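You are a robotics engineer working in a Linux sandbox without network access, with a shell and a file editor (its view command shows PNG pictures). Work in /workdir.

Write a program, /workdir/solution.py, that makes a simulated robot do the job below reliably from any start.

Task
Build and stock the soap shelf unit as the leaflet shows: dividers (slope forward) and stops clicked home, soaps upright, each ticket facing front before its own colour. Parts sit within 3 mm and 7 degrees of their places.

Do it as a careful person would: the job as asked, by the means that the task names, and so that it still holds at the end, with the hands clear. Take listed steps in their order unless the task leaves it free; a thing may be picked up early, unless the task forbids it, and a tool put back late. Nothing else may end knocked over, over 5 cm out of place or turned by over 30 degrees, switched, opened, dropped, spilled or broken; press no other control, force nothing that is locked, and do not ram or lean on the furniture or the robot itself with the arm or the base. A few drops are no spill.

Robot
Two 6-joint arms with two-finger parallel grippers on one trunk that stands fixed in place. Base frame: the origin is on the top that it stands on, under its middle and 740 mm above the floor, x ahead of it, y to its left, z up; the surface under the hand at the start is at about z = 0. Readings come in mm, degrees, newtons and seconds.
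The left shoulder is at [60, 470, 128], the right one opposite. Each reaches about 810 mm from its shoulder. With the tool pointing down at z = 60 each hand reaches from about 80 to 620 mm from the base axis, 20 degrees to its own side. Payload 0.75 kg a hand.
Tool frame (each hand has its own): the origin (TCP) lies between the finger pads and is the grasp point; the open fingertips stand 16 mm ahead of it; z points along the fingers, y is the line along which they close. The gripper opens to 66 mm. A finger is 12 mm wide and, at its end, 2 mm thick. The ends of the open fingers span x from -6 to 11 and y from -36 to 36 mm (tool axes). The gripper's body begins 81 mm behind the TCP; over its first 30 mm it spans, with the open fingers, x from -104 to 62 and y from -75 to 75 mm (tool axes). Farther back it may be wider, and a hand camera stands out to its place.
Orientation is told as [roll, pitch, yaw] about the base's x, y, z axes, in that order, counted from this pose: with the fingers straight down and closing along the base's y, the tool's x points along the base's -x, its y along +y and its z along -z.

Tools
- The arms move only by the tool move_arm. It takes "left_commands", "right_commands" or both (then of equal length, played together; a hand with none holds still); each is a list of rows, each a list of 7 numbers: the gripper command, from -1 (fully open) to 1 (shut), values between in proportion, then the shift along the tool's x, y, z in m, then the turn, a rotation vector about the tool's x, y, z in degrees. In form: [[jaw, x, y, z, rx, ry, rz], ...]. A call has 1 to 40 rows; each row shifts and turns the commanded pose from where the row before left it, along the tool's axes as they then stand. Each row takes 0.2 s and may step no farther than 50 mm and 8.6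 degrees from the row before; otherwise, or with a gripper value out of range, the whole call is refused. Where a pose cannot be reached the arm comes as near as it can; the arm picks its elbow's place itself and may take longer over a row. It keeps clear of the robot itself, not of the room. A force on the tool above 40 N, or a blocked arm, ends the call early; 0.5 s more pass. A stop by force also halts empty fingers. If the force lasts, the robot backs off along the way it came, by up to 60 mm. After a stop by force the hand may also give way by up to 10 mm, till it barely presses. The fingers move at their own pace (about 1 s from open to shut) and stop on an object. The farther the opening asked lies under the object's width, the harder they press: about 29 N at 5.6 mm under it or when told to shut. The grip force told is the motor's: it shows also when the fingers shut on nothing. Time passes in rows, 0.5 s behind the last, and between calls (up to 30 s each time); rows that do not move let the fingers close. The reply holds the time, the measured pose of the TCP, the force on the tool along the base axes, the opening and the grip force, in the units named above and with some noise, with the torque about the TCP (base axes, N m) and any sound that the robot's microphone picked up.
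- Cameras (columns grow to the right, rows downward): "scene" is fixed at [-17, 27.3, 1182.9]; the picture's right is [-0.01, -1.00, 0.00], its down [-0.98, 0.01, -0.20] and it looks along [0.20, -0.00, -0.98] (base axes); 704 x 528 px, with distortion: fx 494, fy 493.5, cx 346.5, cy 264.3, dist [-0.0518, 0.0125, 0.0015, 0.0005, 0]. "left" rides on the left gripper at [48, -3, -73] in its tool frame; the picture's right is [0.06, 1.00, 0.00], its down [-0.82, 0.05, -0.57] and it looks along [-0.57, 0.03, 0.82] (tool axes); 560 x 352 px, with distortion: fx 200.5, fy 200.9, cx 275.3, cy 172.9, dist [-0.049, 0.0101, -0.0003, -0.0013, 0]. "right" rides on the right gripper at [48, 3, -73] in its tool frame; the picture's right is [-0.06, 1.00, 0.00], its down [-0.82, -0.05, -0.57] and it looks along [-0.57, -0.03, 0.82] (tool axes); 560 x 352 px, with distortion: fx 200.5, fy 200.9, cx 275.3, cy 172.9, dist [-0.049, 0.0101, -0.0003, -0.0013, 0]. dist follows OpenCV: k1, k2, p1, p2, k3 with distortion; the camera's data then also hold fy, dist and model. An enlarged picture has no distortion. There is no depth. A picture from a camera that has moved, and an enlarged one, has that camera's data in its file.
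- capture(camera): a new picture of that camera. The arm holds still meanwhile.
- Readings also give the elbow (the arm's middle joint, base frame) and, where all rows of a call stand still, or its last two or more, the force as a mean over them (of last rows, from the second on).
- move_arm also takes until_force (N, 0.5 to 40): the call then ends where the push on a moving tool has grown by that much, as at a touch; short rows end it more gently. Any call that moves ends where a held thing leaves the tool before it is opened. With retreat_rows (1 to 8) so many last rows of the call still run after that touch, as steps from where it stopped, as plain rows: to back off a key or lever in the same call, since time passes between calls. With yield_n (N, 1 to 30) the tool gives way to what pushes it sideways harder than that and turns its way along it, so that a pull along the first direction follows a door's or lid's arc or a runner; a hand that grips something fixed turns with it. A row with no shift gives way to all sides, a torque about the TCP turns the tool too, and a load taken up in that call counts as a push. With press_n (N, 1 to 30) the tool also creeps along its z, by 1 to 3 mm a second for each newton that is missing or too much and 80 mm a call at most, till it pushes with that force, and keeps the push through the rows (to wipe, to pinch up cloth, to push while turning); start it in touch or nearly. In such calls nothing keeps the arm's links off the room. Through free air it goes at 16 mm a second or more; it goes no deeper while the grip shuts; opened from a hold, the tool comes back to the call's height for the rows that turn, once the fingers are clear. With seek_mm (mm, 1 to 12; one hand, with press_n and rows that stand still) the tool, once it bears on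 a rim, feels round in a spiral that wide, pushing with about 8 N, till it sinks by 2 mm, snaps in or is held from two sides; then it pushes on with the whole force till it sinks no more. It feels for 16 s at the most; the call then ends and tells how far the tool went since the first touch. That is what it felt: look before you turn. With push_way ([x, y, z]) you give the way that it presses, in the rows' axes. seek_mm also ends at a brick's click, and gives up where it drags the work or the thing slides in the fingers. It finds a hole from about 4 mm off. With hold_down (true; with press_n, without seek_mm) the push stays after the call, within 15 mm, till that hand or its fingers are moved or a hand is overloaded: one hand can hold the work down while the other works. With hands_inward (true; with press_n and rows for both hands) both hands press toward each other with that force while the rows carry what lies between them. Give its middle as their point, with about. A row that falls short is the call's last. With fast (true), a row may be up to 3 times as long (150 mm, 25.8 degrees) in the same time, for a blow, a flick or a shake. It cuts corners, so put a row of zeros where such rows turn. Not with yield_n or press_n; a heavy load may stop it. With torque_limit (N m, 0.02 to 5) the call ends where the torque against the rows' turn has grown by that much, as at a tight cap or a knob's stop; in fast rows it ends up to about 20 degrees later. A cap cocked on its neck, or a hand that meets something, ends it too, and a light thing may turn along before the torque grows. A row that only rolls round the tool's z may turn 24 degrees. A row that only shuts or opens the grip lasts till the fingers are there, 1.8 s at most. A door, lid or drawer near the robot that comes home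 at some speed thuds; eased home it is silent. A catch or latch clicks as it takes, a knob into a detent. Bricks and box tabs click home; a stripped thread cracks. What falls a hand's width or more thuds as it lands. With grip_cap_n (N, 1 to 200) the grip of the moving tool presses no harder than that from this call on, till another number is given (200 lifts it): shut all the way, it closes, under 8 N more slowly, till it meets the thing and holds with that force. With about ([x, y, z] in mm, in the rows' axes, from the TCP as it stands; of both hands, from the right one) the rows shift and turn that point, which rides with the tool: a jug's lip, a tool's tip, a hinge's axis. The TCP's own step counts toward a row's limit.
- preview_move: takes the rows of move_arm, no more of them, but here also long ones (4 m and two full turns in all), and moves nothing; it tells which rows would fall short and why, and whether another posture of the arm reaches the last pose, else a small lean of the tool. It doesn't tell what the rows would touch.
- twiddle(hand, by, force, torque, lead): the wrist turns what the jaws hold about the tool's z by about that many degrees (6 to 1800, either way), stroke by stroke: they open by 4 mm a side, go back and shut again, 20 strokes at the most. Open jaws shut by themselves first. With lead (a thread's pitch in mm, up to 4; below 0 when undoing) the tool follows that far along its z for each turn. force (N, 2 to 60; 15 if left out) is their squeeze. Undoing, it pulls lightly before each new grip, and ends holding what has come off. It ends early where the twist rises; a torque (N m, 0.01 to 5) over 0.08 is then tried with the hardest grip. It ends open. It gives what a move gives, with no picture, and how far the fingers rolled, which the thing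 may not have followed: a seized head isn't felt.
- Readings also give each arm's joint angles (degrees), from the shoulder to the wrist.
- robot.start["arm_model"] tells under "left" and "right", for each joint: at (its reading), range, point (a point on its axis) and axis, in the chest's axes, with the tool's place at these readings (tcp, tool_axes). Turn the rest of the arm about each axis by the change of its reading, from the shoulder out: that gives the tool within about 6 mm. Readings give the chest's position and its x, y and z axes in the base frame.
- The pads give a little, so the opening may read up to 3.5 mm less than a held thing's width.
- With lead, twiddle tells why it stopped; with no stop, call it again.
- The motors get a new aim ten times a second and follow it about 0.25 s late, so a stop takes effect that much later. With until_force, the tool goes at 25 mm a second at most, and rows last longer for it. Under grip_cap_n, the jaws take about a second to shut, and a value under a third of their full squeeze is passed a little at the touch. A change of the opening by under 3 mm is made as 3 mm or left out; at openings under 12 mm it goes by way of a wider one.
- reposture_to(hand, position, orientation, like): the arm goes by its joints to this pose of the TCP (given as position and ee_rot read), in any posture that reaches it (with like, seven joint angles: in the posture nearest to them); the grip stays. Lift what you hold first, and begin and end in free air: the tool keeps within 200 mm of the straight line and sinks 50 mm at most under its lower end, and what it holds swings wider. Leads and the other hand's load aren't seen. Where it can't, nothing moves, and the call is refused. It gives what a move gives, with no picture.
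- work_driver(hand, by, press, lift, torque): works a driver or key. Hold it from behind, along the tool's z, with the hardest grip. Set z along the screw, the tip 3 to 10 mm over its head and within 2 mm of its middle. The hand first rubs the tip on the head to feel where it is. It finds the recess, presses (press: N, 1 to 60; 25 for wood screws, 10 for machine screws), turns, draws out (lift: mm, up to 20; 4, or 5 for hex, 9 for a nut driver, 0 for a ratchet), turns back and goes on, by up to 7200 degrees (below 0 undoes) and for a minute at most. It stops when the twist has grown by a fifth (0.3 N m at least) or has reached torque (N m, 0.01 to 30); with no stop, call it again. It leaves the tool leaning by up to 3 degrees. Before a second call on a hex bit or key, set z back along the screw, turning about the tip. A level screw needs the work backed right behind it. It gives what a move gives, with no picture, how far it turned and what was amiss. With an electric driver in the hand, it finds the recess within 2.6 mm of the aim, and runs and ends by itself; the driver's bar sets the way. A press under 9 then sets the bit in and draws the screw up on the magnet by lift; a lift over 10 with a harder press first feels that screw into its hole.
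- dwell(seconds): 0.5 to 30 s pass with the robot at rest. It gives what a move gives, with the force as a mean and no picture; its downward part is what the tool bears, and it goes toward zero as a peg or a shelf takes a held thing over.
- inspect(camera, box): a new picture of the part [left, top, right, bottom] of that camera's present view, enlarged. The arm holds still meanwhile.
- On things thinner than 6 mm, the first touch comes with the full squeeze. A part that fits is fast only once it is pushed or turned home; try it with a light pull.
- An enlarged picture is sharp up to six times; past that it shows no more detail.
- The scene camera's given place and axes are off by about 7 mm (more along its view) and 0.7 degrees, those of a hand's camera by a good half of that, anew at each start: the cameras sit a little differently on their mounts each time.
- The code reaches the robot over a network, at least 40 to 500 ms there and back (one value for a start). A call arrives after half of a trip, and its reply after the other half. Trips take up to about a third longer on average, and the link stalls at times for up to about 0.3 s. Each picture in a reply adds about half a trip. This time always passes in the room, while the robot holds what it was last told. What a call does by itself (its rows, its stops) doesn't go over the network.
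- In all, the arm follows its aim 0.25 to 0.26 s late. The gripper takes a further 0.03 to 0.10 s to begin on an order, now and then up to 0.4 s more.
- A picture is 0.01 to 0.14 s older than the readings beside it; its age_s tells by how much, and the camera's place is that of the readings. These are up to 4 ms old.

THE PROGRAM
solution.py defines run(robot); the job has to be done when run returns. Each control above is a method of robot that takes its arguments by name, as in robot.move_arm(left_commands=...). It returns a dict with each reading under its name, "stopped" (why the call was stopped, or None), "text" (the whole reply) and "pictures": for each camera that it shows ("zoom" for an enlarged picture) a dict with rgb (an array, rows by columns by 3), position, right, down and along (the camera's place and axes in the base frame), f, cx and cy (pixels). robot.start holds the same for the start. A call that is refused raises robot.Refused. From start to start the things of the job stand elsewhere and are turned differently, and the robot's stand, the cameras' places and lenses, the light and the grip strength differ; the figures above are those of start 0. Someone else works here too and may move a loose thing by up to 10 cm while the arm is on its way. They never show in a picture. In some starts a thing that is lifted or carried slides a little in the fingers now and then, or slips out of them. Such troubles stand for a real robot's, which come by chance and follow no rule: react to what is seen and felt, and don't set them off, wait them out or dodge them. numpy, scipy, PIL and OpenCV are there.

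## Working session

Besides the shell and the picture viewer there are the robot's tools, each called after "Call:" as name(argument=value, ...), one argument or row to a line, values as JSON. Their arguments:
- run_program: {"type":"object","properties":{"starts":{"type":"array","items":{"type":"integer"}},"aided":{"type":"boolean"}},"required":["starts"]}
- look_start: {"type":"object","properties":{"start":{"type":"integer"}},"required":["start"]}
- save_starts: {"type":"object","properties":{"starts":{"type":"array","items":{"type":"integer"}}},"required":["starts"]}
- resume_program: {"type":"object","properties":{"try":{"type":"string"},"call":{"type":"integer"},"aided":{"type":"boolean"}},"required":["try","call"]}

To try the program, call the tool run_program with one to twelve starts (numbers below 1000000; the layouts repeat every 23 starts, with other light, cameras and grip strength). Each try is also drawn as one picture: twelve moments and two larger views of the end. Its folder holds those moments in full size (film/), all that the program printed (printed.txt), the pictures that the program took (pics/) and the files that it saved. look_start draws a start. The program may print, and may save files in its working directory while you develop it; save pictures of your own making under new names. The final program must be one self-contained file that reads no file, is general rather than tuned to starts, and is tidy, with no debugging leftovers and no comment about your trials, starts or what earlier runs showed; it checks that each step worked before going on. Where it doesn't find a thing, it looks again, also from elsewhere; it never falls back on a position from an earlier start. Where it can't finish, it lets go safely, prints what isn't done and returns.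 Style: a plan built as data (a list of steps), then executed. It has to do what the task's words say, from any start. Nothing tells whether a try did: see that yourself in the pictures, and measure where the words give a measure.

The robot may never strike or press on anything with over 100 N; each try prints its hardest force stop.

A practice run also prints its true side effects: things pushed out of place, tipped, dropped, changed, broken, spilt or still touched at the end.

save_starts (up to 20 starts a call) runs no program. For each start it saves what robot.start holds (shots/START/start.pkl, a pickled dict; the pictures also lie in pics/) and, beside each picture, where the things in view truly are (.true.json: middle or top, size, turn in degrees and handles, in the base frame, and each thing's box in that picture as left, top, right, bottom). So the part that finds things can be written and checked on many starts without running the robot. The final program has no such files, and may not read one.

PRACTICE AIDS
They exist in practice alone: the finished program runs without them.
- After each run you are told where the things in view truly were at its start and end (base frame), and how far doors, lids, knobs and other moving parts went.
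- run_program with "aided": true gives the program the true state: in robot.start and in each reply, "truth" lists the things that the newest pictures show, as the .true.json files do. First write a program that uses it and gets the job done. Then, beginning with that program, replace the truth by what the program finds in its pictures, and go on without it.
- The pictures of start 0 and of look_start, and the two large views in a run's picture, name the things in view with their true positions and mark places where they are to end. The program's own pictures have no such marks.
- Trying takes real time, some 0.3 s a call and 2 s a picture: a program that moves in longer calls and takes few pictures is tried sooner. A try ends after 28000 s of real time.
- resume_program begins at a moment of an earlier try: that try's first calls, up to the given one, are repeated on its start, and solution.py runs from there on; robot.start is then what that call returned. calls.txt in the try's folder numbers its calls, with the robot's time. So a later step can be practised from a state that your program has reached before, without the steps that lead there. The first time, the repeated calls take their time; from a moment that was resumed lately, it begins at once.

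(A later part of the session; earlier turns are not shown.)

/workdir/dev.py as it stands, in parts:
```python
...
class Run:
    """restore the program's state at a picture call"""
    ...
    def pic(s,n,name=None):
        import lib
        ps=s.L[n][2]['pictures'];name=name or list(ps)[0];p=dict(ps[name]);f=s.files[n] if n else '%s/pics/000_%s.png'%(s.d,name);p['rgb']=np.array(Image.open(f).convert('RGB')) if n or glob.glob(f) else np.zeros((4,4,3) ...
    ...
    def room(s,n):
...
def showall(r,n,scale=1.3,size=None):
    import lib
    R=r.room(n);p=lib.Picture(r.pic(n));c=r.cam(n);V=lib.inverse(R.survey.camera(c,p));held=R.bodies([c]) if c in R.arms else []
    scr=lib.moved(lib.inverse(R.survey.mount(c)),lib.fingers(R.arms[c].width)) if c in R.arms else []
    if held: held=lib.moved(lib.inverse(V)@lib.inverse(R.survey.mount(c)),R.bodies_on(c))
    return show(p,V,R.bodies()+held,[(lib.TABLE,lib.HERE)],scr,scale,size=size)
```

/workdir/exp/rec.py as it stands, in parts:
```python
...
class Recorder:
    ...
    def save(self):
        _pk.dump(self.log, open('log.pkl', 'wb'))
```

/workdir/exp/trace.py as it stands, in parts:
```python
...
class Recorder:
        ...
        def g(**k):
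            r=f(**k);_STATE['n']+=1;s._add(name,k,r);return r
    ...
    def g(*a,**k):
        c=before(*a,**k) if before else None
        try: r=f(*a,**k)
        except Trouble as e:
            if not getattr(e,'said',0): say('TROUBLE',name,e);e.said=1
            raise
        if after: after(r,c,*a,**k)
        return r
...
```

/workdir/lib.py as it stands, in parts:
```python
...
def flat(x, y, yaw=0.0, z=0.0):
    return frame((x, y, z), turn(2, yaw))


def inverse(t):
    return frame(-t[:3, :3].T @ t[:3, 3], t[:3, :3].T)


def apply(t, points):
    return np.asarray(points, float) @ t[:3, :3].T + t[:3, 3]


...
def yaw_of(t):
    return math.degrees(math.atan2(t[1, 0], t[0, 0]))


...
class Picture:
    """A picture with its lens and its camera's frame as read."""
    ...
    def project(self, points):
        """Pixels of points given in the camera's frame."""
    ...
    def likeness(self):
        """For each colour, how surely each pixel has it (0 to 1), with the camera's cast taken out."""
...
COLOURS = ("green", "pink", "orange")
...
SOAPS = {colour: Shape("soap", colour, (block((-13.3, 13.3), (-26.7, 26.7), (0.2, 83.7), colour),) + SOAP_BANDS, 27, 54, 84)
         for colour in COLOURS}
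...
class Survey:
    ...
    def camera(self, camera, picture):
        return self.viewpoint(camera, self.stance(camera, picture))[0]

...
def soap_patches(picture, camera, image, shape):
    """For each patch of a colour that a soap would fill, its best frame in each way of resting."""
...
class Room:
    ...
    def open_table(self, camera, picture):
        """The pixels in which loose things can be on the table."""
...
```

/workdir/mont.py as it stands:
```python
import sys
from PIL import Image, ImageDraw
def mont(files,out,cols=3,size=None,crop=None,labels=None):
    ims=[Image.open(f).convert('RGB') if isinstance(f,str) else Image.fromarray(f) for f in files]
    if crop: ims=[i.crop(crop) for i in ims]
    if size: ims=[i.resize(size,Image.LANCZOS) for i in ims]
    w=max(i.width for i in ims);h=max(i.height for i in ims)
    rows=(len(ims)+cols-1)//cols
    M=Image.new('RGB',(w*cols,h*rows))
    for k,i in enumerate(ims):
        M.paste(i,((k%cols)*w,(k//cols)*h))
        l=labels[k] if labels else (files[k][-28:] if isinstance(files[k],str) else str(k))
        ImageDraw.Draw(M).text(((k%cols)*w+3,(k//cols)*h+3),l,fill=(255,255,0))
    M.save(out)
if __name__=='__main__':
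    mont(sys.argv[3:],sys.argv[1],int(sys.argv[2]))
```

View /workdir/runs/022_start26/film.png

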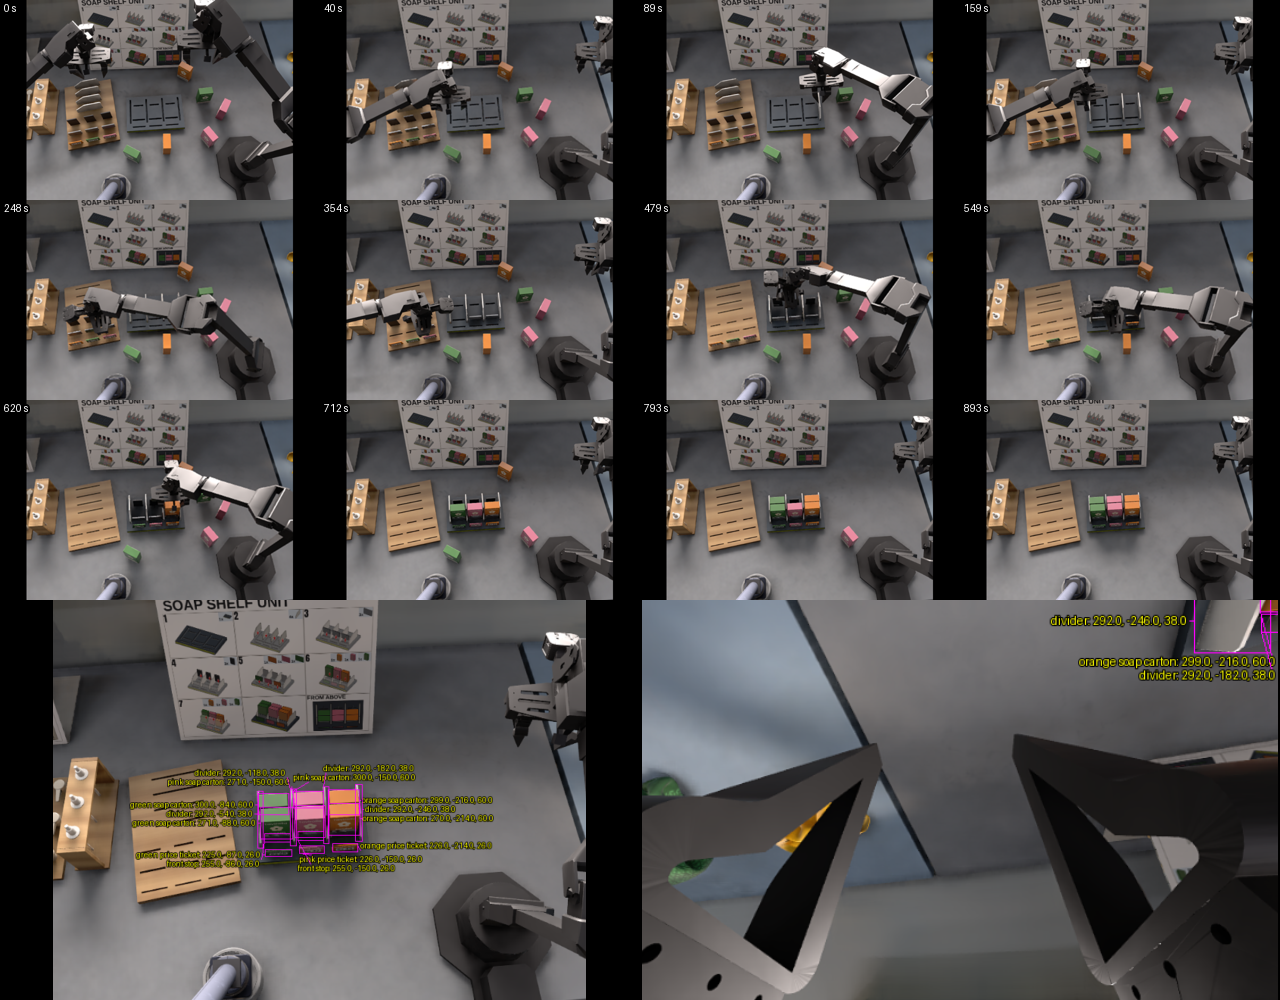

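```bash
cd /workdir && p(){ awk -v a=$2 -v b=$3 '$1>=a && $1<=b' runs/022_start$1/log.txt | grep -v "  fit \|  go " | cut -c1-190; echo; }; p 28 404 436; p 28 462 490; p 33 545 574; p 33 728 758
```

```text
 405   539 soaps [('g', 415, -197, 95), ('g', 429, -114, 170), ('p', 329, -239, 88), ('p', 117, -11, 23), ('o', 242, -245, 135), ('o', 343, -380, 139)]
 405   539 HOP right table [ 343.  -379.8] -> base [-12. -64.] 54/17/-0 yaw 180 0.35
 406   544   travel [-1.6 -0.6  0.7  0.3  0.  -0.2]
 407   544   part soap [-1.2 -2.   0.3  0.   0.   0.2] 241 0.98 0.94 true-believed [8.  3.8 0. ] yaw -130.0 tilt 0
 409   546   part soap [-0.1  0.1  0.2  0.   0.  -0.1] 255 0.98 0.96 true-believed [5.8 3.1 0. ] yaw -130.0 tilt 0
 410   547   settle 1 [-1.8  0.  -0.8  0.1  0.2 -0.1] -> [ 0.6  0.2 -0.6  0.  -0.4 -0.1]
 412   548   part soap [ 0.1  0.2 -0.2  0.   0.1  0.1] 298 0.98 0.95 true-believed [5.8 3.3 0. ] yaw -130.0 tilt 0
 413   550   settle 1 [-1.3 -0.4  0.6  0.  -0.1  0.1] -> [ 0.7  0.7  0.9  0.1 -0.6  0.1]
 416   553   jaw 0 53.70 9.50 [-1.1  0.3 -0.4 -0.1  0.   0. ]
 417   555   held [0.  0.  0.6 0.  0.4 0. ]
 418   557   !! stopped in row 6 (right hand): the held thing left the tool; the commanded pose is now the measured one None []
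 418   557 TROUBLE travel the right arm was stopped: stopped in row 6 (right hand): the held thing left the tool; the commanded pose is now the measured one
 418   557 RECOVER
 420   559   jaw 0 0.00 15.80 [ 0.4 -0.1 -0.2  0.1  0.   0. ]
 420   559 LOSE Sorange right [ 345.6 -380.6   88.1]
 421   560   jaw 12.00 11.90 0.10 [ 0.1  0.1  0.1 -0.1  0.2  0. ]
 429   564   part soap [-0.6  0.2  0.1  0.2  0.   0.1] 350 0.98 0.96 true-believed [3.9 4.5 0. ] yaw -129.0 tilt 0
 429   564   part soap [-0.2 -6.   1.2 -3.1  0.   0. ] 27 0.08 0.07 true-believed [-19.3   7.6  28.5] yaw -129.0 tilt 0
 429   564   part soap [ 2.3  0.7 24.4  0.  -0.2  0. ] 155 0.33 0.40 true-believed [-12.7  -2.7  15. ] yaw -129.0 tilt 0
 429   564 soaps [('g', 415, -197, 95), ('g', 429, -114, 170), ('p', 329, -239, 88), ('p', 117, -11, 23), ('o', 242, -245, 135), ('o', 351, -377, 140)]
 430   573   travel [-0.2  0.9 -2.1 -0.5  0.2  0. ]
 431   573   part soap [ 0.5  0.7 -2.7  1.6  0.7  2.2] 3 0.01 0.05 
 431   573 NOT SHOWN 0.01 0.00
 431   573 SEEK False base
 433   578 soaps [('g', 415, -197, 95), ('g', 429, -114, 170), ('p', 329, -239, 88), ('p', 117, -11, 23), ('o', 242, -245, 135), ('o', 351, -377, 140)]
 433   578 HOP right table [ 241.8 -244.5] -> base [-12. -64.] 54/17/-0 yaw 0 0.48
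 434   585   travel [-2.7 -1.3  0.7  0.   0.2  0.2]
 435   585   part soap [-3.5 -1.5 -0.3  0.1 -0.1  0. ] 226 0.98 0.96 true-believed [6.2 1.5 0. ] yaw -134.0 tilt 0

 463   622 soaps [('g', 415, -197, 95), ('g', 429, -114, 170), ('p', 329, -239, 88), ('p', 117, -11, 23), ('o', 351, -377, 140)]
 463   622 HOP right table [ 429.2 -114.3] -> base [-12.  64.] 27/17/10 yaw -90 1.46
 464   628   travel [-0.1 -1.8 -0.7 -0.3  0.3  0. ]
 465   628   part soap [-3.1  1.6 -0.8  0.   0.   0. ] 145 0.98 0.98 true-believed [3.8 4.3 0. ] yaw 81.0 tilt 0
 467   630   part soap [-0.3  0.  -0.7  0.   0.  -0.2] 174 0.99 0.99 true-believed [1.  6.4 0. ] yaw 81.0 tilt 0
 467   630   settle 0 [-0.2 -0.9  0.2  0.1 -0.1 -0.2] -> [-0.2 -0.9  0.2  0.1 -0.1 -0.2]
 469   631   part soap [ 0.1 -0.2 -0.8  0.1 -0.2  0. ] 225 1.00 1.00 true-believed [0.7 6.4 0. ] yaw 81.0 tilt 0
 469   631   settle 0 [-0.5  0.4  0.1  0.3 -0.1  0.2] -> [-0.5  0.4  0.1  0.3 -0.1  0.2]
 472   636   jaw 0 26.90 9.70 [-0.3 -0.4 -0.6  0.1  0.  -0.1]
 473   637   held [ 0.   0.5 -0.1 -0.2  0.   0. ]
 474   640   !! stopped in row 6 (right hand): the held thing left the tool; the commanded pose is now the measured one None []
 474   640 TROUBLE travel the right arm was stopped: stopped in row 6 (right hand): the held thing left the tool; the commanded pose is now the measured one
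 474   640 RECOVER
 475   641   jaw 0 0.00 0.10 [0.  0.1 0.1 0.  0.  0. ]
 475   641 LOSE Sgreen right [ 434.4 -116.7   83.4]
 476   642   jaw 12.00 11.90 0.00 [0.  0.  0.1 0.  0.1 0. ]
 483   648 soaps [('g', 415, -197, 95), ('p', 329, -239, 88), ('p', 117, -11, 23), ('o', 351, -377, 140)]
 484   658   travel [-0.5 -2.2 -3.8 -0.9  0.3 -0.1]
 485   658   part soap [-0.9 -0.3  0.2  0.5  1.2  1.5] 12 0.10 0.13 
 485   658 NOT SHOWN 0.10 0.00
 485   658 SEEK False base
 487   664 soaps [('g', 415, -197, 95), ('p', 329, -239, 88), ('p', 117, -11, 23), ('o', 351, -377, 140)]
 487   664 HOP right table [ 414.9 -197.4] -> base [-12.  64.] 27/17/16 yaw -90 1.71
 488   670   travel [-0.8 -0.4 -0.2  0.1  0.1  0.3]
 489   670   part soap [-1.3 -1.5 -0.5  0.1  0.  -0.1] 209 1.00 1.00 true-believed [5.1 4.4 0. ] yaw -174.0 tilt 0

 545   736 soaps [('g', 224, -320, 80), ('g', 204, -454, 170), ('p', 120, -28, 131), ('p', 109, -206, 122), ('o', 60, -300, 146), ('o', 434, -219, 159)]
 545   736 HOP right table [ 433.8 -218.9] -> base [-12. -64.] 54/17/5 yaw 180 0.45
 546   742   travel [ 0.2 -1.2 -0.5 -0.1 -0.3  0.2]
 547   742   part soap [-0.4 -4.5 -0.1  0.   0.   0.6] 342 0.99 0.97 true-believed [ 3.2  2.9 -0. ] yaw -111.0 tilt 0
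 549   743   part soap [-0.5  0.1  0.2  0.1  0.   0.2] 341 0.99 0.97 true-believed [ 1.2 -1.2 -0. ] yaw -111.0 tilt 0
 550   744   settle 1 [-1.  -1.5 -0.6 -0.2 -0.2  0.2] -> [-0.3 -0.8 -0.2  0.  -0.3 -0.2]
 552   746   part soap [ 0.1  0.2  0.2  0.1  0.1 -0.2] 313 0.99 0.97 true-believed [ 0.7 -1.  -0. ] yaw -111.0 tilt 0
 552   746   settle 0 [ 0.8  0.   0.6  0.  -0.3 -0.2] -> [ 0.8  0.   0.6  0.  -0.3 -0.2]
 555   750   jaw 0 53.80 8.80 [ 0.5 -0.3  0.2  0.1  0.1  0.1]
 556   751   held [-1.4  0.   0.8  0.   0.3  0. ]
 557   754   !! stopped in row 7 (right hand): the held thing left the tool; the commanded pose is now the measured one None []
 557   754 TROUBLE travel the right arm was stopped: stopped in row 7 (right hand): the held thing left the tool; the commanded pose is now the measured one
 557   754 RECOVER
 559   756   jaw 0 0.00 21.40 [-0.3  0.1  0.   0.  -0.1  0. ]
 559   756 LOSE Sorange right [ 432.5 -217.4  101.4]
 560   757   jaw 12.00 12.10 0.10 [0.4 0.2 0.1 0.  0.1 0. ]
 568   762   part soap [-0.8  0.  -0.8  0.   0.1 -2. ] 361 0.98 0.95 true-believed [-0.2 -0.4  0. ] yaw -122.0 tilt 0
 568   762   part soap [ -1.9  -3.2 -20.1  -5.3   0.    0. ] 61 0.11 0.13 true-believed [-25.6  -3.9  28.5] yaw -122.0 tilt 0
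 568   762   part soap [-3.9  2.  24.   0.   8.4 -0.1] 185 0.41 0.44 true-believed [-18.2  -7.5  15. ] yaw -122.0 tilt 0
 568   762 soaps [('g', 224, -320, 80), ('g', 204, -454, 170), ('p', 120, -28, 131), ('p', 109, -206, 122), ('o', 60, -300, 146), ('o', 425, -225, 148)]
 569   770   travel [ 1.   3.1 -1.6  0.1  0.   0.3]
 570   770   part soap [-0.4 -1.3 -0.9 -1.   0.5 -0.2] 26 0.11 0.16 
 570   770 NOT SHOWN 0.11 0.00
 570   770 SEEK False base
 572   775 soaps [('g', 224, -320, 80), ('g', 204, -454, 170), ('p', 120, -28, 131), ('p', 109, -206, 122), ('o', 60, -300, 146), ('o', 425, -225, 148)]
 572   775 HOP right table [ 424.9 -225. ] -> base [-12. -64.] 54/17/-0 yaw 180 0.37
 573   780   travel [-0.4 -0.8 -0.8 -0.1  0.3 -0.2]
 574   780   part soap [2.5 0.6 0.2 0.  0.  0.1] 240 0.98 0.95 true-believed [-0.9 -0.   0. ] yaw -122.0 tilt 0

 728   981   part soap [ 0.4 -0.7  0.5  0.   0.  -0.2] 109 0.95 0.86 true-believed [-1.   0.4  0. ] yaw 90.0 tilt 0
 728   981   put [ -0.4   0.7   0.    0.    0.  179.8]
 728   981 STEP END back green soap
 728   981 STEP back pink soap
 730   987 soaps [('p', 120, -28, 131)]
 730   987 HOP right table [120.5 -28.2] -> base [16.7  0. ] 54/6/16 yaw 0 6.36
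 731   994   travel [-0.7 -0.9  1.  -0.1 -0.1  0.2]
 732   994   part soap [-1.6 -6.1 -0.2  0.  -0.1  0.1] 343 0.99 0.99 true-believed [4.5 3.2 0. ] yaw 41.0 tilt 0
 734   996   part soap [ 0.3 -0.1 -0.1  0.  -0.1  0. ] 337 0.98 0.96 true-believed [-1.2  0.5  0. ] yaw 41.0 tilt 0
 734   996   settle 0 [-1.3 -1.  -1.3 -0.1 -0.1  0.1] -> [-1.3 -1.  -1.3 -0.1 -0.1  0.1]
 736   997   part soap [-0.1  0.  -0.3  0.  -0.1  0.1] 313 0.96 0.93 true-believed [-1.2  0.3  0. ] yaw 41.0 tilt 0
 736   997   settle 0 [-0.3 -0.2 -0.6 -0.2 -0.2 -0.1] -> [-0.3 -0.2 -0.6 -0.2 -0.2 -0.1]
 739  1001   jaw 0 53.80 9.40 [-0.9 -0.4  0.   0.2 -0.3  0.3]
 740  1002   held [-0.5  0.  -0.5  0.   0.3  0. ]
 741  1004   !! stopped in row 1 (right hand): the held thing left the tool; the commanded pose is now the measured one None []
 741  1004 TROUBLE travel the right arm was stopped: stopped in row 1 (right hand): the held thing left the tool; the commanded pose is now the measured one
 741  1004 RECOVER
 744  1007   jaw 0 0.00 0.00 [-0.1 -0.1 -0.2  0.   0.   0. ]
 744  1007 LOSE Spink right [125.7 -24.7  17.6]
 745  1008   jaw 12.00 12.10 0.10 [0. 0. 0. 0. 0. 0.]
 753  1015   part soap [-0.1  1.5  2.7  0.   0.   1.1] 125 0.99 0.95 true-believed [-0.7  0.3  0. ] yaw 41.0 tilt 0
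 753  1015   part soap [ 0.7 13.5 19.   9.2  0.   0. ] 126 0.21 0.25 true-believed [-15.3  -8.9  28.5] yaw 41.0 tilt 0
 753  1015   part soap [-0.1 -0.7 19.7  0.   1.   0.1] 209 0.65 0.65 true-believed [-10.1  -7.6  15. ] yaw 41.0 tilt 0
 753  1015 soaps [('p', 125, -28, 131)]
 754  1024   travel [ 1.  -0.5 -1.3 -0.2 -0.1  0.2]
 755  1024   part soap [-0.6  1.  -1.4  0.1  0.2  0.5] 43 0.18 0.26 true-believed [-27.7  -0.4   0. ] yaw 90.0 tilt 0
 755  1024 NOT SHOWN 0.18 0.11
 755  1024 SEEK False base
 757  1029 soaps [('p', 125, -28, 131)]
 757  1029 HOP right table [124.7 -28.4] -> base [16.7  0. ] 54/6/10 yaw 0 5.48
 758  1036   travel [1.5 1.1 1.7 0.  0.1 0. ]
```

```bash
cd /workdir && p(){ awk -v a=$2 -v b=$3 '$1>=a && $1<=b' runs/022_start$1/log.txt | grep -v "  fit \|  go " | cut -c1-190; echo; }; p 28 630 660; p 35 638 668; cat > /tmp/q2.py <<'E'
import sys; sys.path.insert(0,'/workdir')
from dev import *; from lib import *
ims=[]
for d,n in (('022_start28',637),('022_start35',645)):
    r=Run(d)
    p=Picture(r.pic(n));im=showall(r,n,1.5);lk=[cv2.resize((p.likeness[c]*255).astype(np.uint8),None,fx=1.5,fy=1.5) for c in COLOURS]
    ims.append(np.hstack([im,np.dstack([lk[1],lk[0],lk[2]])]))
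Image.fromarray(np.vstack(ims)).save('m1.png')
E
python3 /tmp/q2.py
```

```text
 630   865   seat True (0, 0) 0.44
 631   866   jaw 59 58.80 0.10 [ 0.2 -0.3 -0.2  0.1  0.1  0. ]
 633   868   part soap [-0.5 -0.8  0.7  0.   0.  -0.5] 102 0.90 0.87 true-believed [-1.9  3.1  0. ] yaw -90.0 tilt 0
 633   868   put [-0.5 -0.8  0.   0.   0.  -0.5]
 633   868 STEP END back green soap
 633   868 STEP back pink soap
 635   873 soaps [('p', 117, -11, 23)]
 635   873 HOP right table [116.8 -11.1] -> base [16.7  0. ] 54/6/-5 yaw 0 6.55
 636   881   travel [-0.4 -2.3 -0.2 -0.4 -0.1  0.1]
 637   881   part soap [ 3.1 -1.7  1.3  0.   0.2  0.2] 165 0.65 0.66 true-believed [ 3.2  0.1 -0. ] yaw 113.0 tilt 0
 637   881 NOT SHOWN 0.65 0.42
 637   881 LOSE Spink table [116.8 -11.1   0. ]
 637   881 TROUBLE take a soap is not where it was
 637   881 RECOVER
 644   886   part soap [ 0.3 -0.2  1.8 -0.1  0.2  2.7] 317 0.84 0.83 true-believed [-0.1  1.2  0. ] yaw 113.0 tilt 0
 644   886   part soap [ 0.   2.6 -2.5  5.6  0.   0. ] 41 0.14 0.13 true-believed [ -8.1 -20.4  28.5] yaw 113.0 tilt 0
 644   886   part soap [-1.8  0.9 -8.5 -0.1  3.2  0. ] 146 0.36 0.20 true-believed [ -1.  -14.2  15. ] yaw 113.0 tilt 0
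 644   886 soaps [('p', 121, -12, 23)]
 645   896   travel [-1.  -3.2  0.1 -0.3  0.2 -0.1]
 646   896   part soap [-3.3 -1.3  2.7 -3.5 -4.1  0.2] 50 0.31 0.29 true-believed [-28.7   1.8   0. ] yaw -90.0 tilt 0
 646   896 NOT SHOWN 0.31 0.30
 646   896 SEEK False base
 648   904 soaps [('p', 121, -12, 23)]
 648   904 HOP right table [120.6 -12.2] -> base [16.7  0. ] 54/6/-0 yaw 0 6.09
 649   912   travel [-2.5 -1.9  1.1 -0.2  0.   0.2]
 650   912   part soap [0.  0.7 1.5 0.  0.2 0. ] 197 0.78 0.79 true-believed [-0.6  1.2  0. ] yaw 113.0 tilt 0
 652   913   part soap [-0.2  0.2  1.1  0.1  0.2  0.1] 223 0.80 0.78 true-believed [-0.5  0.5  0. ] yaw 113.0 tilt 0
 652   913   settle 0 [-0.8 -0.4  0.7 -0.1  0.1  0.3] -> [-0.8 -0.4  0.7 -0.1  0.1  0.3]
 654   915   part soap [-0.1  0.2  0.9  0.   0.3 -0.1] 262 0.82 0.77 true-believed [-0.3  0.4  0. ] yaw 113.0 tilt 0
 654   915   settle 0 [ 0.  -0.8  0.1  0.1  0.  -0.2] -> [ 0.  -0.8  0.1  0.1  0.  -0.2]
 657   918   jaw 0 53.70 9.40 [-0.4  0.2 -0.2 -0.2  0.   0. ]
 658   920   held [-0.3  0.  -0.1  0.  -0.1  0. ]
 659   925   travel [ 0.1  1.1  3.1  0.4 -0.3  0.2]

 639   968   part soap [-1.4  0.8  0.4  0.   0.   0.4] 108 0.92 0.85 true-believed [1. 2. 0.] yaw -90.0 tilt 0
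 639   968   put [-1.4  0.8  0.   0.   0.   0.4]
 639   968 STEP END back orange soap
 639   968 STEP back green soap
 641   973 soaps [('p', 243, -332, 63), ('g', 460, -207, 17)]
 641   973 HOP right table [ 460.3 -207. ] -> base [16.7 64. ] 54/17/5 yaw 0 2.63
 642   979   travel [-0.1 -2.4 -1.  -0.1  0.2  0.1]
 643   979   part soap [ 2.5 -3.6  0.6  0.  -0.1 -3.2] 150 0.43 0.36 true-believed [-2.3 -4.   0. ] yaw -51.0 tilt 0
 645   981   part soap [-0.3  4.2 -0.5  0.   0.  -5.1] 104 0.18 0.17 true-believed [-5.7 -1.3  0. ] yaw -51.0 tilt 0
 645   981 NOT SHOWN 0.18 0.59
 645   981 LOSE Sgreen table [ 463.7 -209.7    0. ]
 645   981 TROUBLE take a soap is not where it was
 645   981 RECOVER
 652   986   part soap [ -6.1   0.2  -0.3   0.    0.  -17.9] 116 0.24 0.20 true-believed [-3.5 -4.7  0. ] yaw -51.0 tilt 0
 652   986   part soap [-0.4 -3.2 17.4 15.5  0.   0. ] 71 0.10 0.14 true-believed [-17.9   3.   28.5] yaw -51.0 tilt 0
 652   986   part soap [  9.6  -0.8  -7.2  -0.1 -11.7   0. ] 131 0.30 0.19 true-believed [-13.8   2.8  15. ] yaw -51.0 tilt 0
 652   986 soaps [('p', 243, -332, 63), ('g', 459, -212, 52)]
 653   996   travel [-3.7 -1.4 -4.  -0.4  0.1 -0.1]
 654   996   part soap [-2.4 -4.2  2.3  3.8  0.1  0.1] 38 0.15 0.24 true-believed [-25.2   2.1   0. ] yaw 90.0 tilt 0
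 654   996 NOT SHOWN 0.15 0.10
 654   996 SEEK False base
 656  1003 soaps [('p', 243, -332, 63), ('g', 459, -212, 52)]
 656  1003 HOP right table [ 459.3 -211.9] -> base [16.7 64. ] 54/17/-0 yaw 0 0.75
 657  1008   travel [-2.3  1.  -3.5 -0.5  0.4  0. ]
 658  1008   part soap [ -2.5   2.9   0.5   0.    0.2 -12.7] 236 0.92 0.93 true-believed [-1.3  0.9  0. ] yaw -51.0 tilt 0
 660  1011   part soap [-0.3  0.4  0.5  0.   0.2 -0.1] 301 0.98 0.96 true-believed [2.5 1.1 0. ] yaw -51.0 tilt 0
 661  1012   settle 1 [-3.1 -0.3 -1.5 -0.2  0.2 -0.1] -> [-1.1 -0.3 -2.8  0.  -0.5 -0.1]
 663  1014   part soap [-0.1 -0.5  0.5  0.   0.2  0. ] 311 0.96 0.93 true-believed [2.8 0.9 0. ] yaw -51.0 tilt 0
 663  1014   settle 0 [-0.2  0.6 -1.3  0.   0.3 -0.2] -> [-0.2  0.6 -1.3  0.   0.3 -0.2]
 666  1018   jaw 0 53.60 9.90 [ 0.1 -0.6 -0.4  0.   0.   0. ]
 667  1020   held [-0.1  0.  -1.3  0.   0.3  0. ]
 668  1025   travel [-0.1 -0.2  1.5 -0.1  0.2  0. ]
```

View /workdir/m1.png

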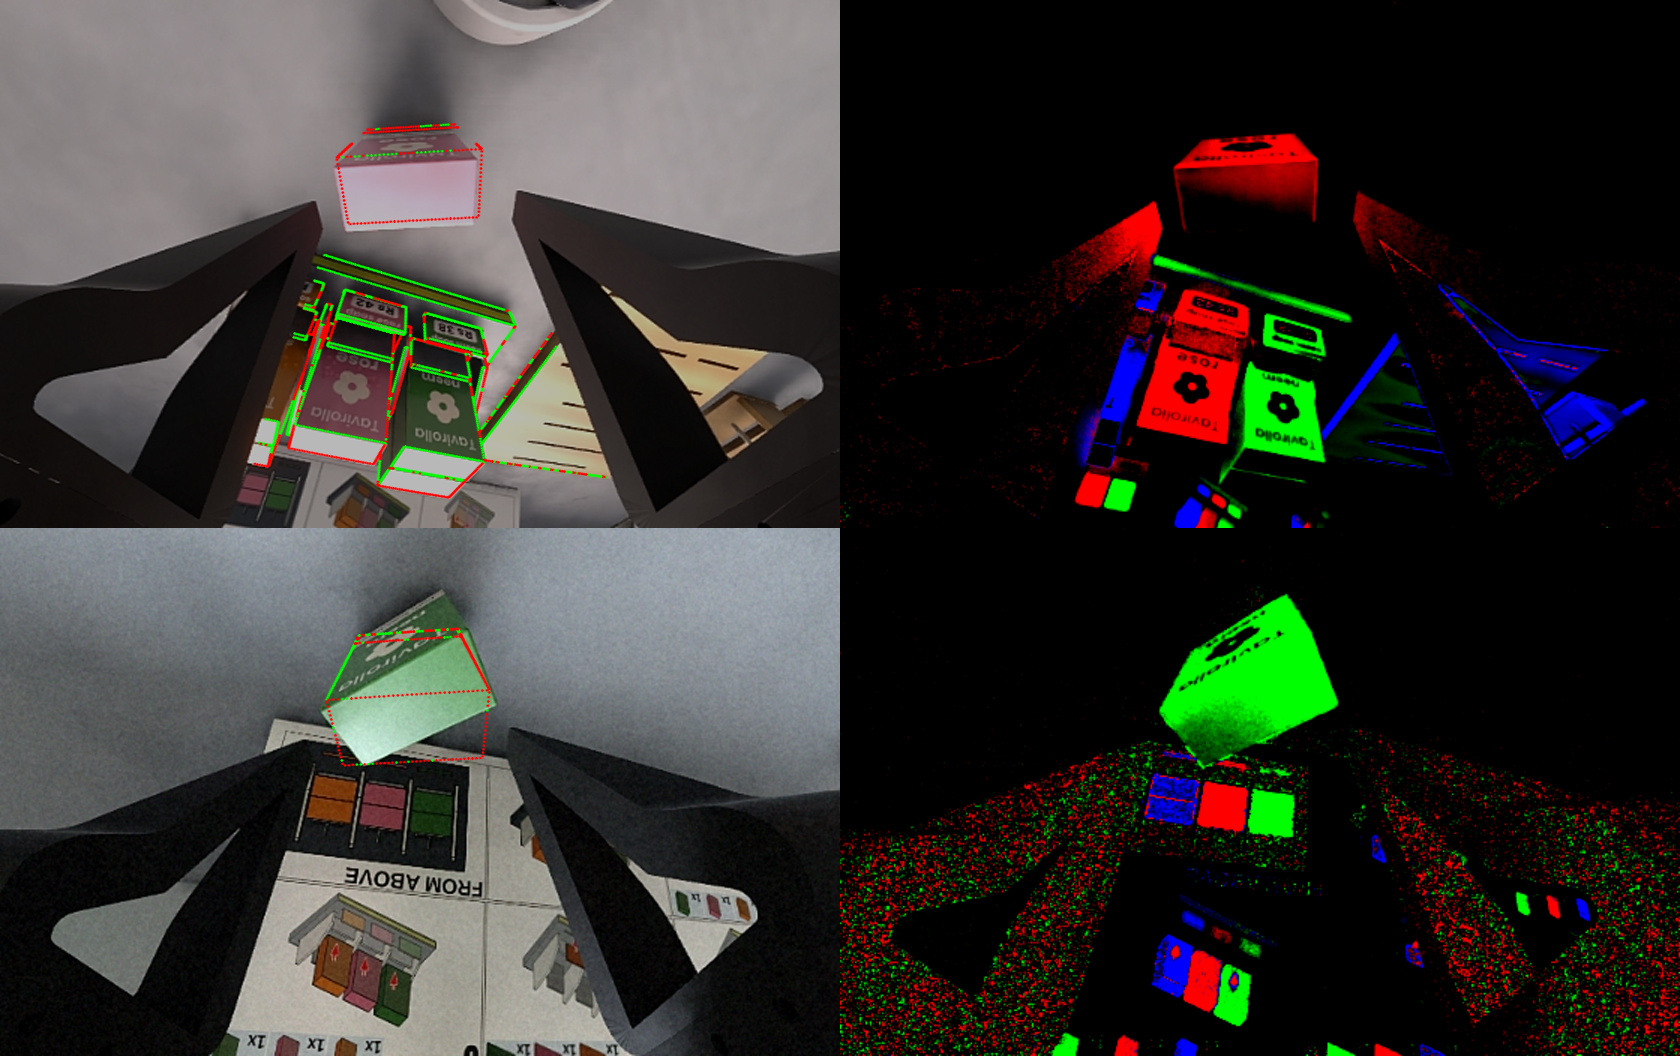

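```bash
cd /workdir && grep -n "soaps\|HOP.*table\|part soap" runs/022_start28/log.txt | awk '$2>=483' | grep "soaps\|HOP" | cut -c1-200; python3 - <<'E'
import sys; sys.path.insert(0,'/workdir')
from dev import *
r=Run('022_start28')
for n in (483,487,520,560):
    m=max(i for i in range(n+1) if r.L[i][2].get('truth'))
    print(m,[(t['name'][:5],t['centre'],t['yaw'],t['tilt']) for t in r.L[m][2]['truth'] if 'green soap' in t['name']])
E
```

```text
573: 483   648 soaps [('g', 415, -197, 95), ('p', 329, -239, 88), ('p', 117, -11, 23), ('o', 351, -377, 140)]
579: 487   664 soaps [('g', 415, -197, 95), ('p', 329, -239, 88), ('p', 117, -11, 23), ('o', 351, -377, 140)]
580: 487   664 HOP right table [ 414.9 -197.4] -> base [-12.  64.] 27/17/16 yaw -90 1.71
614: 517   705 soaps [('p', 329, -239, 88), ('p', 117, -11, 23), ('o', 351, -377, 140)]
615: 517   705 HOP right table [ 329.1 -238.5] -> base [-12.   0.] 27/17/-0 yaw -90 0.71
649: 549   748 soaps [('p', 117, -11, 23), ('o', 351, -377, 140)]
650: 549   748 HOP right table [ 350.5 -376.9] -> base [ 16.7 -64. ] 54/17/-5 yaw 180 1.31
683: 578   787 soaps [('p', 117, -11, 23)]
688: 580   793 soaps [('p', 117, -11, 23), ('g', 434, -114, 171)]
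689: 580   793 HOP right table [ 434.4 -113.9] -> table [160.  90.] 54/17/5 yaw 180 8.07
713: 604   830 soaps [('p', 117, -11, 23), ('g', 161, 90, -90)]
714: 604   830 HOP left table [160.9  90. ] -> base [16.7 64. ] 54/17/-0 yaw 0 0.57
747: 635   873 soaps [('p', 117, -11, 23)]
748: 635   873 HOP right table [116.8 -11.1] -> base [16.7  0. ] 54/6/-5 yaw 0 6.55
760: 644   886 soaps [('p', 121, -12, 23)]
766: 648   904 soaps [('p', 121, -12, 23)]
767: 648   904 HOP right table [120.6 -12.2] -> base [16.7  0. ] 54/6/-0 yaw 0 6.09
483 [('green', [435.0, -109.0, 42.0], 81.0, 0), ('green', [420.0, -193.0, 42.0], -174.0, 0)]
487 [('green', [435.0, -109.0, 42.0], 81.0, 0), ('green', [420.0, -193.0, 42.0], -174.0, 0)]
520 [('green', [435.0, -109.0, 42.0], 81.0, 0), ('green', [272.0, 64.0, 60.0], -90.0, 0)]
560 [('green', [435.0, -109.0, 42.0], 81.0, 0), ('green', [272.0, 64.0, 60.0], -90.0, 0)]
```

```bash
cd /workdir && cat > /tmp/q2.py <<'E'
import sys; sys.path.insert(0,'/workdir')
from dev import *; from lib import *
ims=[]
for d,n,xy in (('022_start28',483,(435,-109)),('022_start35',641,(458,-211))):
    r=Run(d);R=r.room(n)
    p=Picture(r.pic(n));V=R.survey.camera('scene',p);u=p.project(apply(inverse(V),(*xy,42))).astype(int)
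    free=R.open_table('scene',p)
    lk=np.dstack([p.likeness[c]*255*(0.4+0.6*free) for c in ('pink','green','orange')]).astype(np.uint8)
    cut=lambda a:cv2.resize(a[u[1]-45:u[1]+45,u[0]-60:u[0]+60],None,fx=6,fy=6,interpolation=cv2.INTER_CUBIC)
    ims.append(np.hstack([cut(p.rgb),cut(lk)]))
    print([[(np.round(g[:2,3]),round(yaw_of(g))) for g in gs] for gs in soap_patches(p,V,p.likeness['green']*free,SOAPS['green'])])
Image.fromarray(np.vstack(ims)).save('m1.png')
E
python3 /tmp/q2.py; grep -n "part soap\|soaps" runs/022_start35/log.txt | head -24 | cut -c1-200
```

```text
[[(array([ 416., -197.]), 100), (array([ 477., -174.]), -160), (array([ 384., -202.]), 100)]]
[[(array([ 462., -207.]), 10), (array([ 498., -251.]), 120), (array([ 494., -245.]), -140)]]
21:  26    53   part soap [ -6.7   1.5   0.3   0.    0.  -11. ] 117 0.23 0.19 true-believed [-0.6 -4.7  0. ] yaw -51.0 tilt 0
22:  26    53   part soap [  1.5  -3.9 -11.5  -9.8   0.    0. ] 83 0.18 0.12 true-believed [-13.4   4.4  28.5] yaw -51.0 tilt 0
23:  26    53   part soap [-2.6 -0.6 17.  -0.1 -0.8  0. ] 151 0.31 0.34 true-believed [-3.8  1.8 15. ] yaw -51.0 tilt 0
24:  27    53   part soap [-0.6  1.8 -3.5  0.1 -0.1 -5.2] 238 0.69 0.70 true-believed [ 3.5 -0.8  0. ] yaw 175.0 tilt 0
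25:  27    53   part soap [  0.5 -23.5   0.   -7.8   0.    0. ] 21 0.03 0.03 true-believed [ 9.8 -5.4 28.5] yaw 175.0 tilt 0
26:  27    53   part soap [ 0.8  0.2  8.8  0.  -0.3  0. ] 92 0.25 0.28 true-believed [-7.8 -7.9 15. ] yaw 175.0 tilt 0
27:  28    53   part soap [-0.5  0.3 -2.   0.3  0.   3.7] 333 0.99 0.97 true-believed [7.6 0.3 0. ] yaw -16.0 tilt 0
28:  28    53   part soap [  1.1 -20.5   3.7   1.2   0.    0. ] 111 0.18 0.22 true-believed [-14.6  -2.9  28.5] yaw -16.0 tilt 0
29:  28    53   part soap [ 5.4 -3.  14.9  0.  -4.4  0. ] 107 0.23 0.31 true-believed [-5.1 -1.3 15. ] yaw -16.0 tilt 0
30:  29    53   part soap [-1.2  0.2 -1.3  0.   0.1  3.2] 172 0.96 0.89 true-believed [ 6.9 -0.6  0. ] yaw 153.0 tilt 0
31:  29    53   part soap [ 0.4 -5.2 16.9  7.   0.   0. ] 95 0.18 0.12 true-believed [-8.4  2.4 28.5] yaw 153.0 tilt 0
32:  29    53   part soap [-3.4  0.3  6.9  0.   4.9  0. ] 55 0.19 0.12 true-believed [-6.   4.3 15. ] yaw 153.0 tilt 0
33:  30    53   part soap [-1.7 -0.6  0.   0.1 -0.1 -2.2] 186 0.97 0.92 true-believed [ 6.8 -0.7  0. ] yaw 158.0 tilt 0
34:  30    53   part soap [ 0.4 -7.1 18.8  5.9  0.   0. ] 29 0.03 0.02 true-believed [15.2 -5.9 28.5] yaw 158.0 tilt 0
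35:  30    53   part soap [-1.4 -0.5 20.7  0.  -2.   0.1] 71 0.34 0.49 true-believed [11.9 -7.7 15. ] yaw 158.0 tilt 0
36:  31    53   part soap [-0.4 -0.6 -1.4  0.2  0.1  1.8] 325 0.97 0.97 true-believed [ 8.4 -0.9  0. ] yaw -38.0 tilt 0
37:  31    53   part soap [ 1.  25.3 14.8 12.5  0.   0. ] 28 0.05 0.10 true-believed [-11.8   4.7  28.5] yaw -38.0 tilt 0
38:  31    53   part soap [-4.2 -1.  -1.5  0.   5.6  0. ] 115 0.29 0.22 true-believed [-3.8  6.  15. ] yaw -38.0 tilt 0
39:  31    53 soaps [('g', 454, -211, 49), ('g', 153, -71, 85), ('p', 440, -292, 74), ('p', 243, -332, 63), ('o', 72, -148, 68), ('o', 362, -449, 52)]
41:  32    53 soaps [('g', 454, -211, 49), ('g', 153, -71, 85), ('p', 440, -292, 74), ('p', 243, -332, 63), ('o', 72, -148, 68), ('o', 362, -449, 52)]
67:  55    92 soaps [('g', 454, -211, 49), ('g', 153, -71, 85), ('p', 440, -292, 74), ('p', 243, -332, 63), ('o', 72, -148, 68), ('o', 362, -449, 52)]
97:  80   133 soaps [('g', 454, -211, 49), ('g', 153, -71, 85), ('p', 440, -292, 74), ('p', 243, -332, 63), ('o', 72, -148, 68), ('o', 362, -449, 52)]
122: 104   172 soaps [('g', 454, -211, 49), ('g', 153, -71, 85), ('p', 440, -292, 74), ('p', 243, -332, 63), ('o', 72, -148, 68), ('o', 362, -449, 52)]
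153: 132   214 soaps [('g', 454, -211, 49), ('g', 153, -71, 85), ('p', 440, -292, 74), ('p', 243, -332, 63), ('o', 72, -148, 68), ('o', 362, -449, 52)]
```

View /workdir/m1.png

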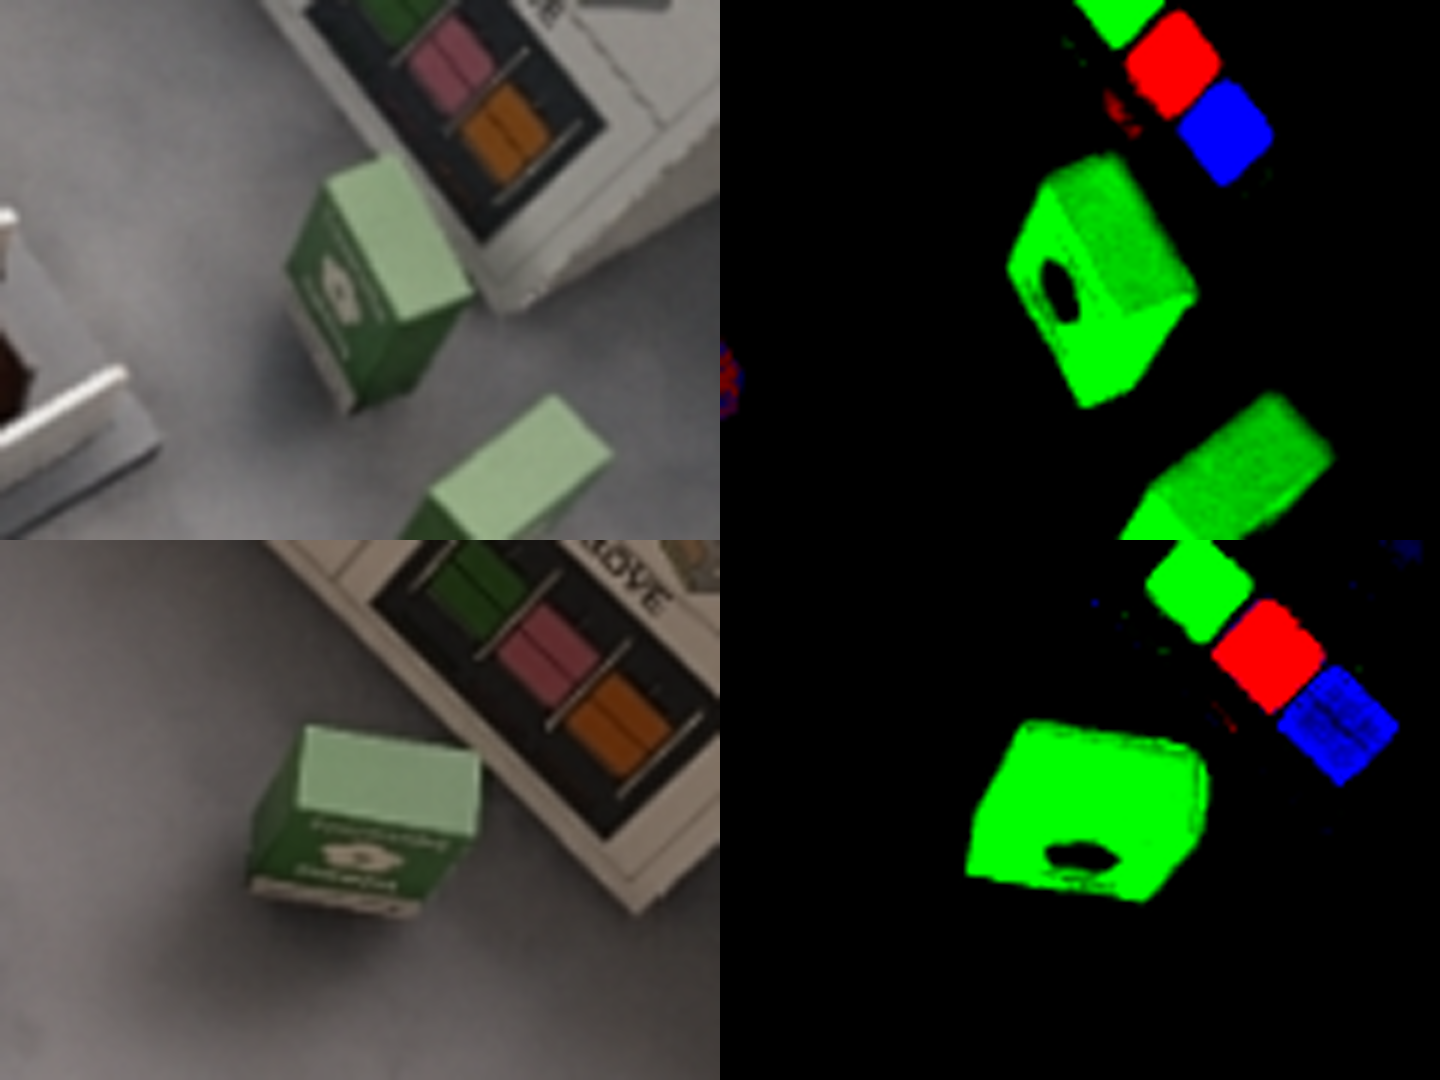

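```bash
cd /workdir && cat > /tmp/q4.py <<'E'
import sys; sys.path.insert(0,'/workdir')
from dev import *; from lib import *;import lib
ms=lib.match_soap
def loud(picture,camera,image,pixel,shape,rests):
    r=ms(picture,camera,image,pixel,shape,rests);print('   ',len(rests),np.round(pixel),round(r[0]),round(r[1],2),r[2] is not None and (np.round(r[2][:3,3]),round(yaw_of(r[2]))));return r
ims=[]
for d,n,xy,yaw in (('022_start28',483,(435,-109),171),('022_start35',641,(458,-211),39)):
    r=Run(d);R=r.room(n)
    p=Picture(r.pic(n));V=R.survey.camera('scene',p);u=p.project(apply(inverse(V),(*xy,42)));print(u,V[:3,3])
    free=R.open_table('scene',p);im=p.likeness['green']*free
    lib.match_soap=loud;soap_patches(p,V,im,SOAPS['green'])
    print([(y,round(ms(p,V,im,u,SOAPS['green'],[flat(0,0,y)])[0])) for y in range(0,180,10)])
    ims.append(np.hstack([p.rgb,np.dstack([im*255]*3).astype(np.uint8)]))
Image.fromarray(np.vstack(ims)).save('m1.png')
E
python3 /tmp/q4.py
```

```text
[467.06 252.83] [  10.66 -332.48  986.64]
    12 [473. 206.] -228 0.32 (array([479., -61.,   0.]), 120)
    18 [470. 224.] -24 0.48 (array([449., -90.,   0.]), 140)
    36 [470. 224.] 177 0.59 (array([507., -72.,  13.]), -150)
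    36 [470. 224.] 181 0.6 (array([470., -51.,  27.]), -20)
    12 [479. 298.] 347 0.73 (array([ 418., -198.,    0.]), 90)
    18 [488. 293.] 394 0.78 (array([ 416., -197.,    0.]), 100)
    36 [488. 293.] -42 0.48 (array([ 477., -174.,   13.]), -160)
    36 [488. 293.] 271 0.67 (array([ 384., -202.,   27.]), 100)
    12 [445. 152.] -374 0.21 (array([519.,  97.,   0.]), 120)
    18 [440. 160.] -365 0.2 (array([529., 106.,   0.]), 130)
    36 [440. 160.] -543 0.17 (array([592., 171.,  13.]), -140)
    36 [440. 160.] -391 0.19 (array([503.,  84.,  27.]), 130)
[(0, 459), (10, 425), (20, 385), (30, 354), (40, 302), (50, 237), (60, 186), (70, 145), (80, 109), (90, 80), (100, 85), (110, 108), (120, 149), (130, 234), (140, 296), (150, 381), (160, 468), (170, 490)]
[475.8  307.83] [  71.38 -303.04 1017.5 ]
    12 [494. 268.] -38 0.48 (array([ 504., -196.,    0.]), 120)
    18 [487. 287.] 446 0.76 (array([ 462., -207.,    0.]), 10)
    36 [487. 287.] 456 0.68 (array([ 498., -251.,   13.]), 120)
    36 [487. 287.] 484 0.72 (array([ 494., -245.,   27.]), -140)
    12 [455. 214.] -379 0.22 (array([531., -62.,   0.]), 120)
    18 [447. 230.] -375 0.22 (array([531., -62.,   0.]), 120)
    36 [447. 230.] -686 0.16 (array([526., -59.,  13.]), 30)
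    36 [447. 230.] -451 0.19 (array([616., -14.,  27.]), -60)
[(0, 501), (10, 552), (20, 610), (30, 678), (40, 722), (50, 678), (60, 600), (70, 509), (80, 404), (90, 299), (100, 212), (110, 162), (120, 146), (130, 167), (140, 227), (150, 300), (160, 374), (170, 446)]
```

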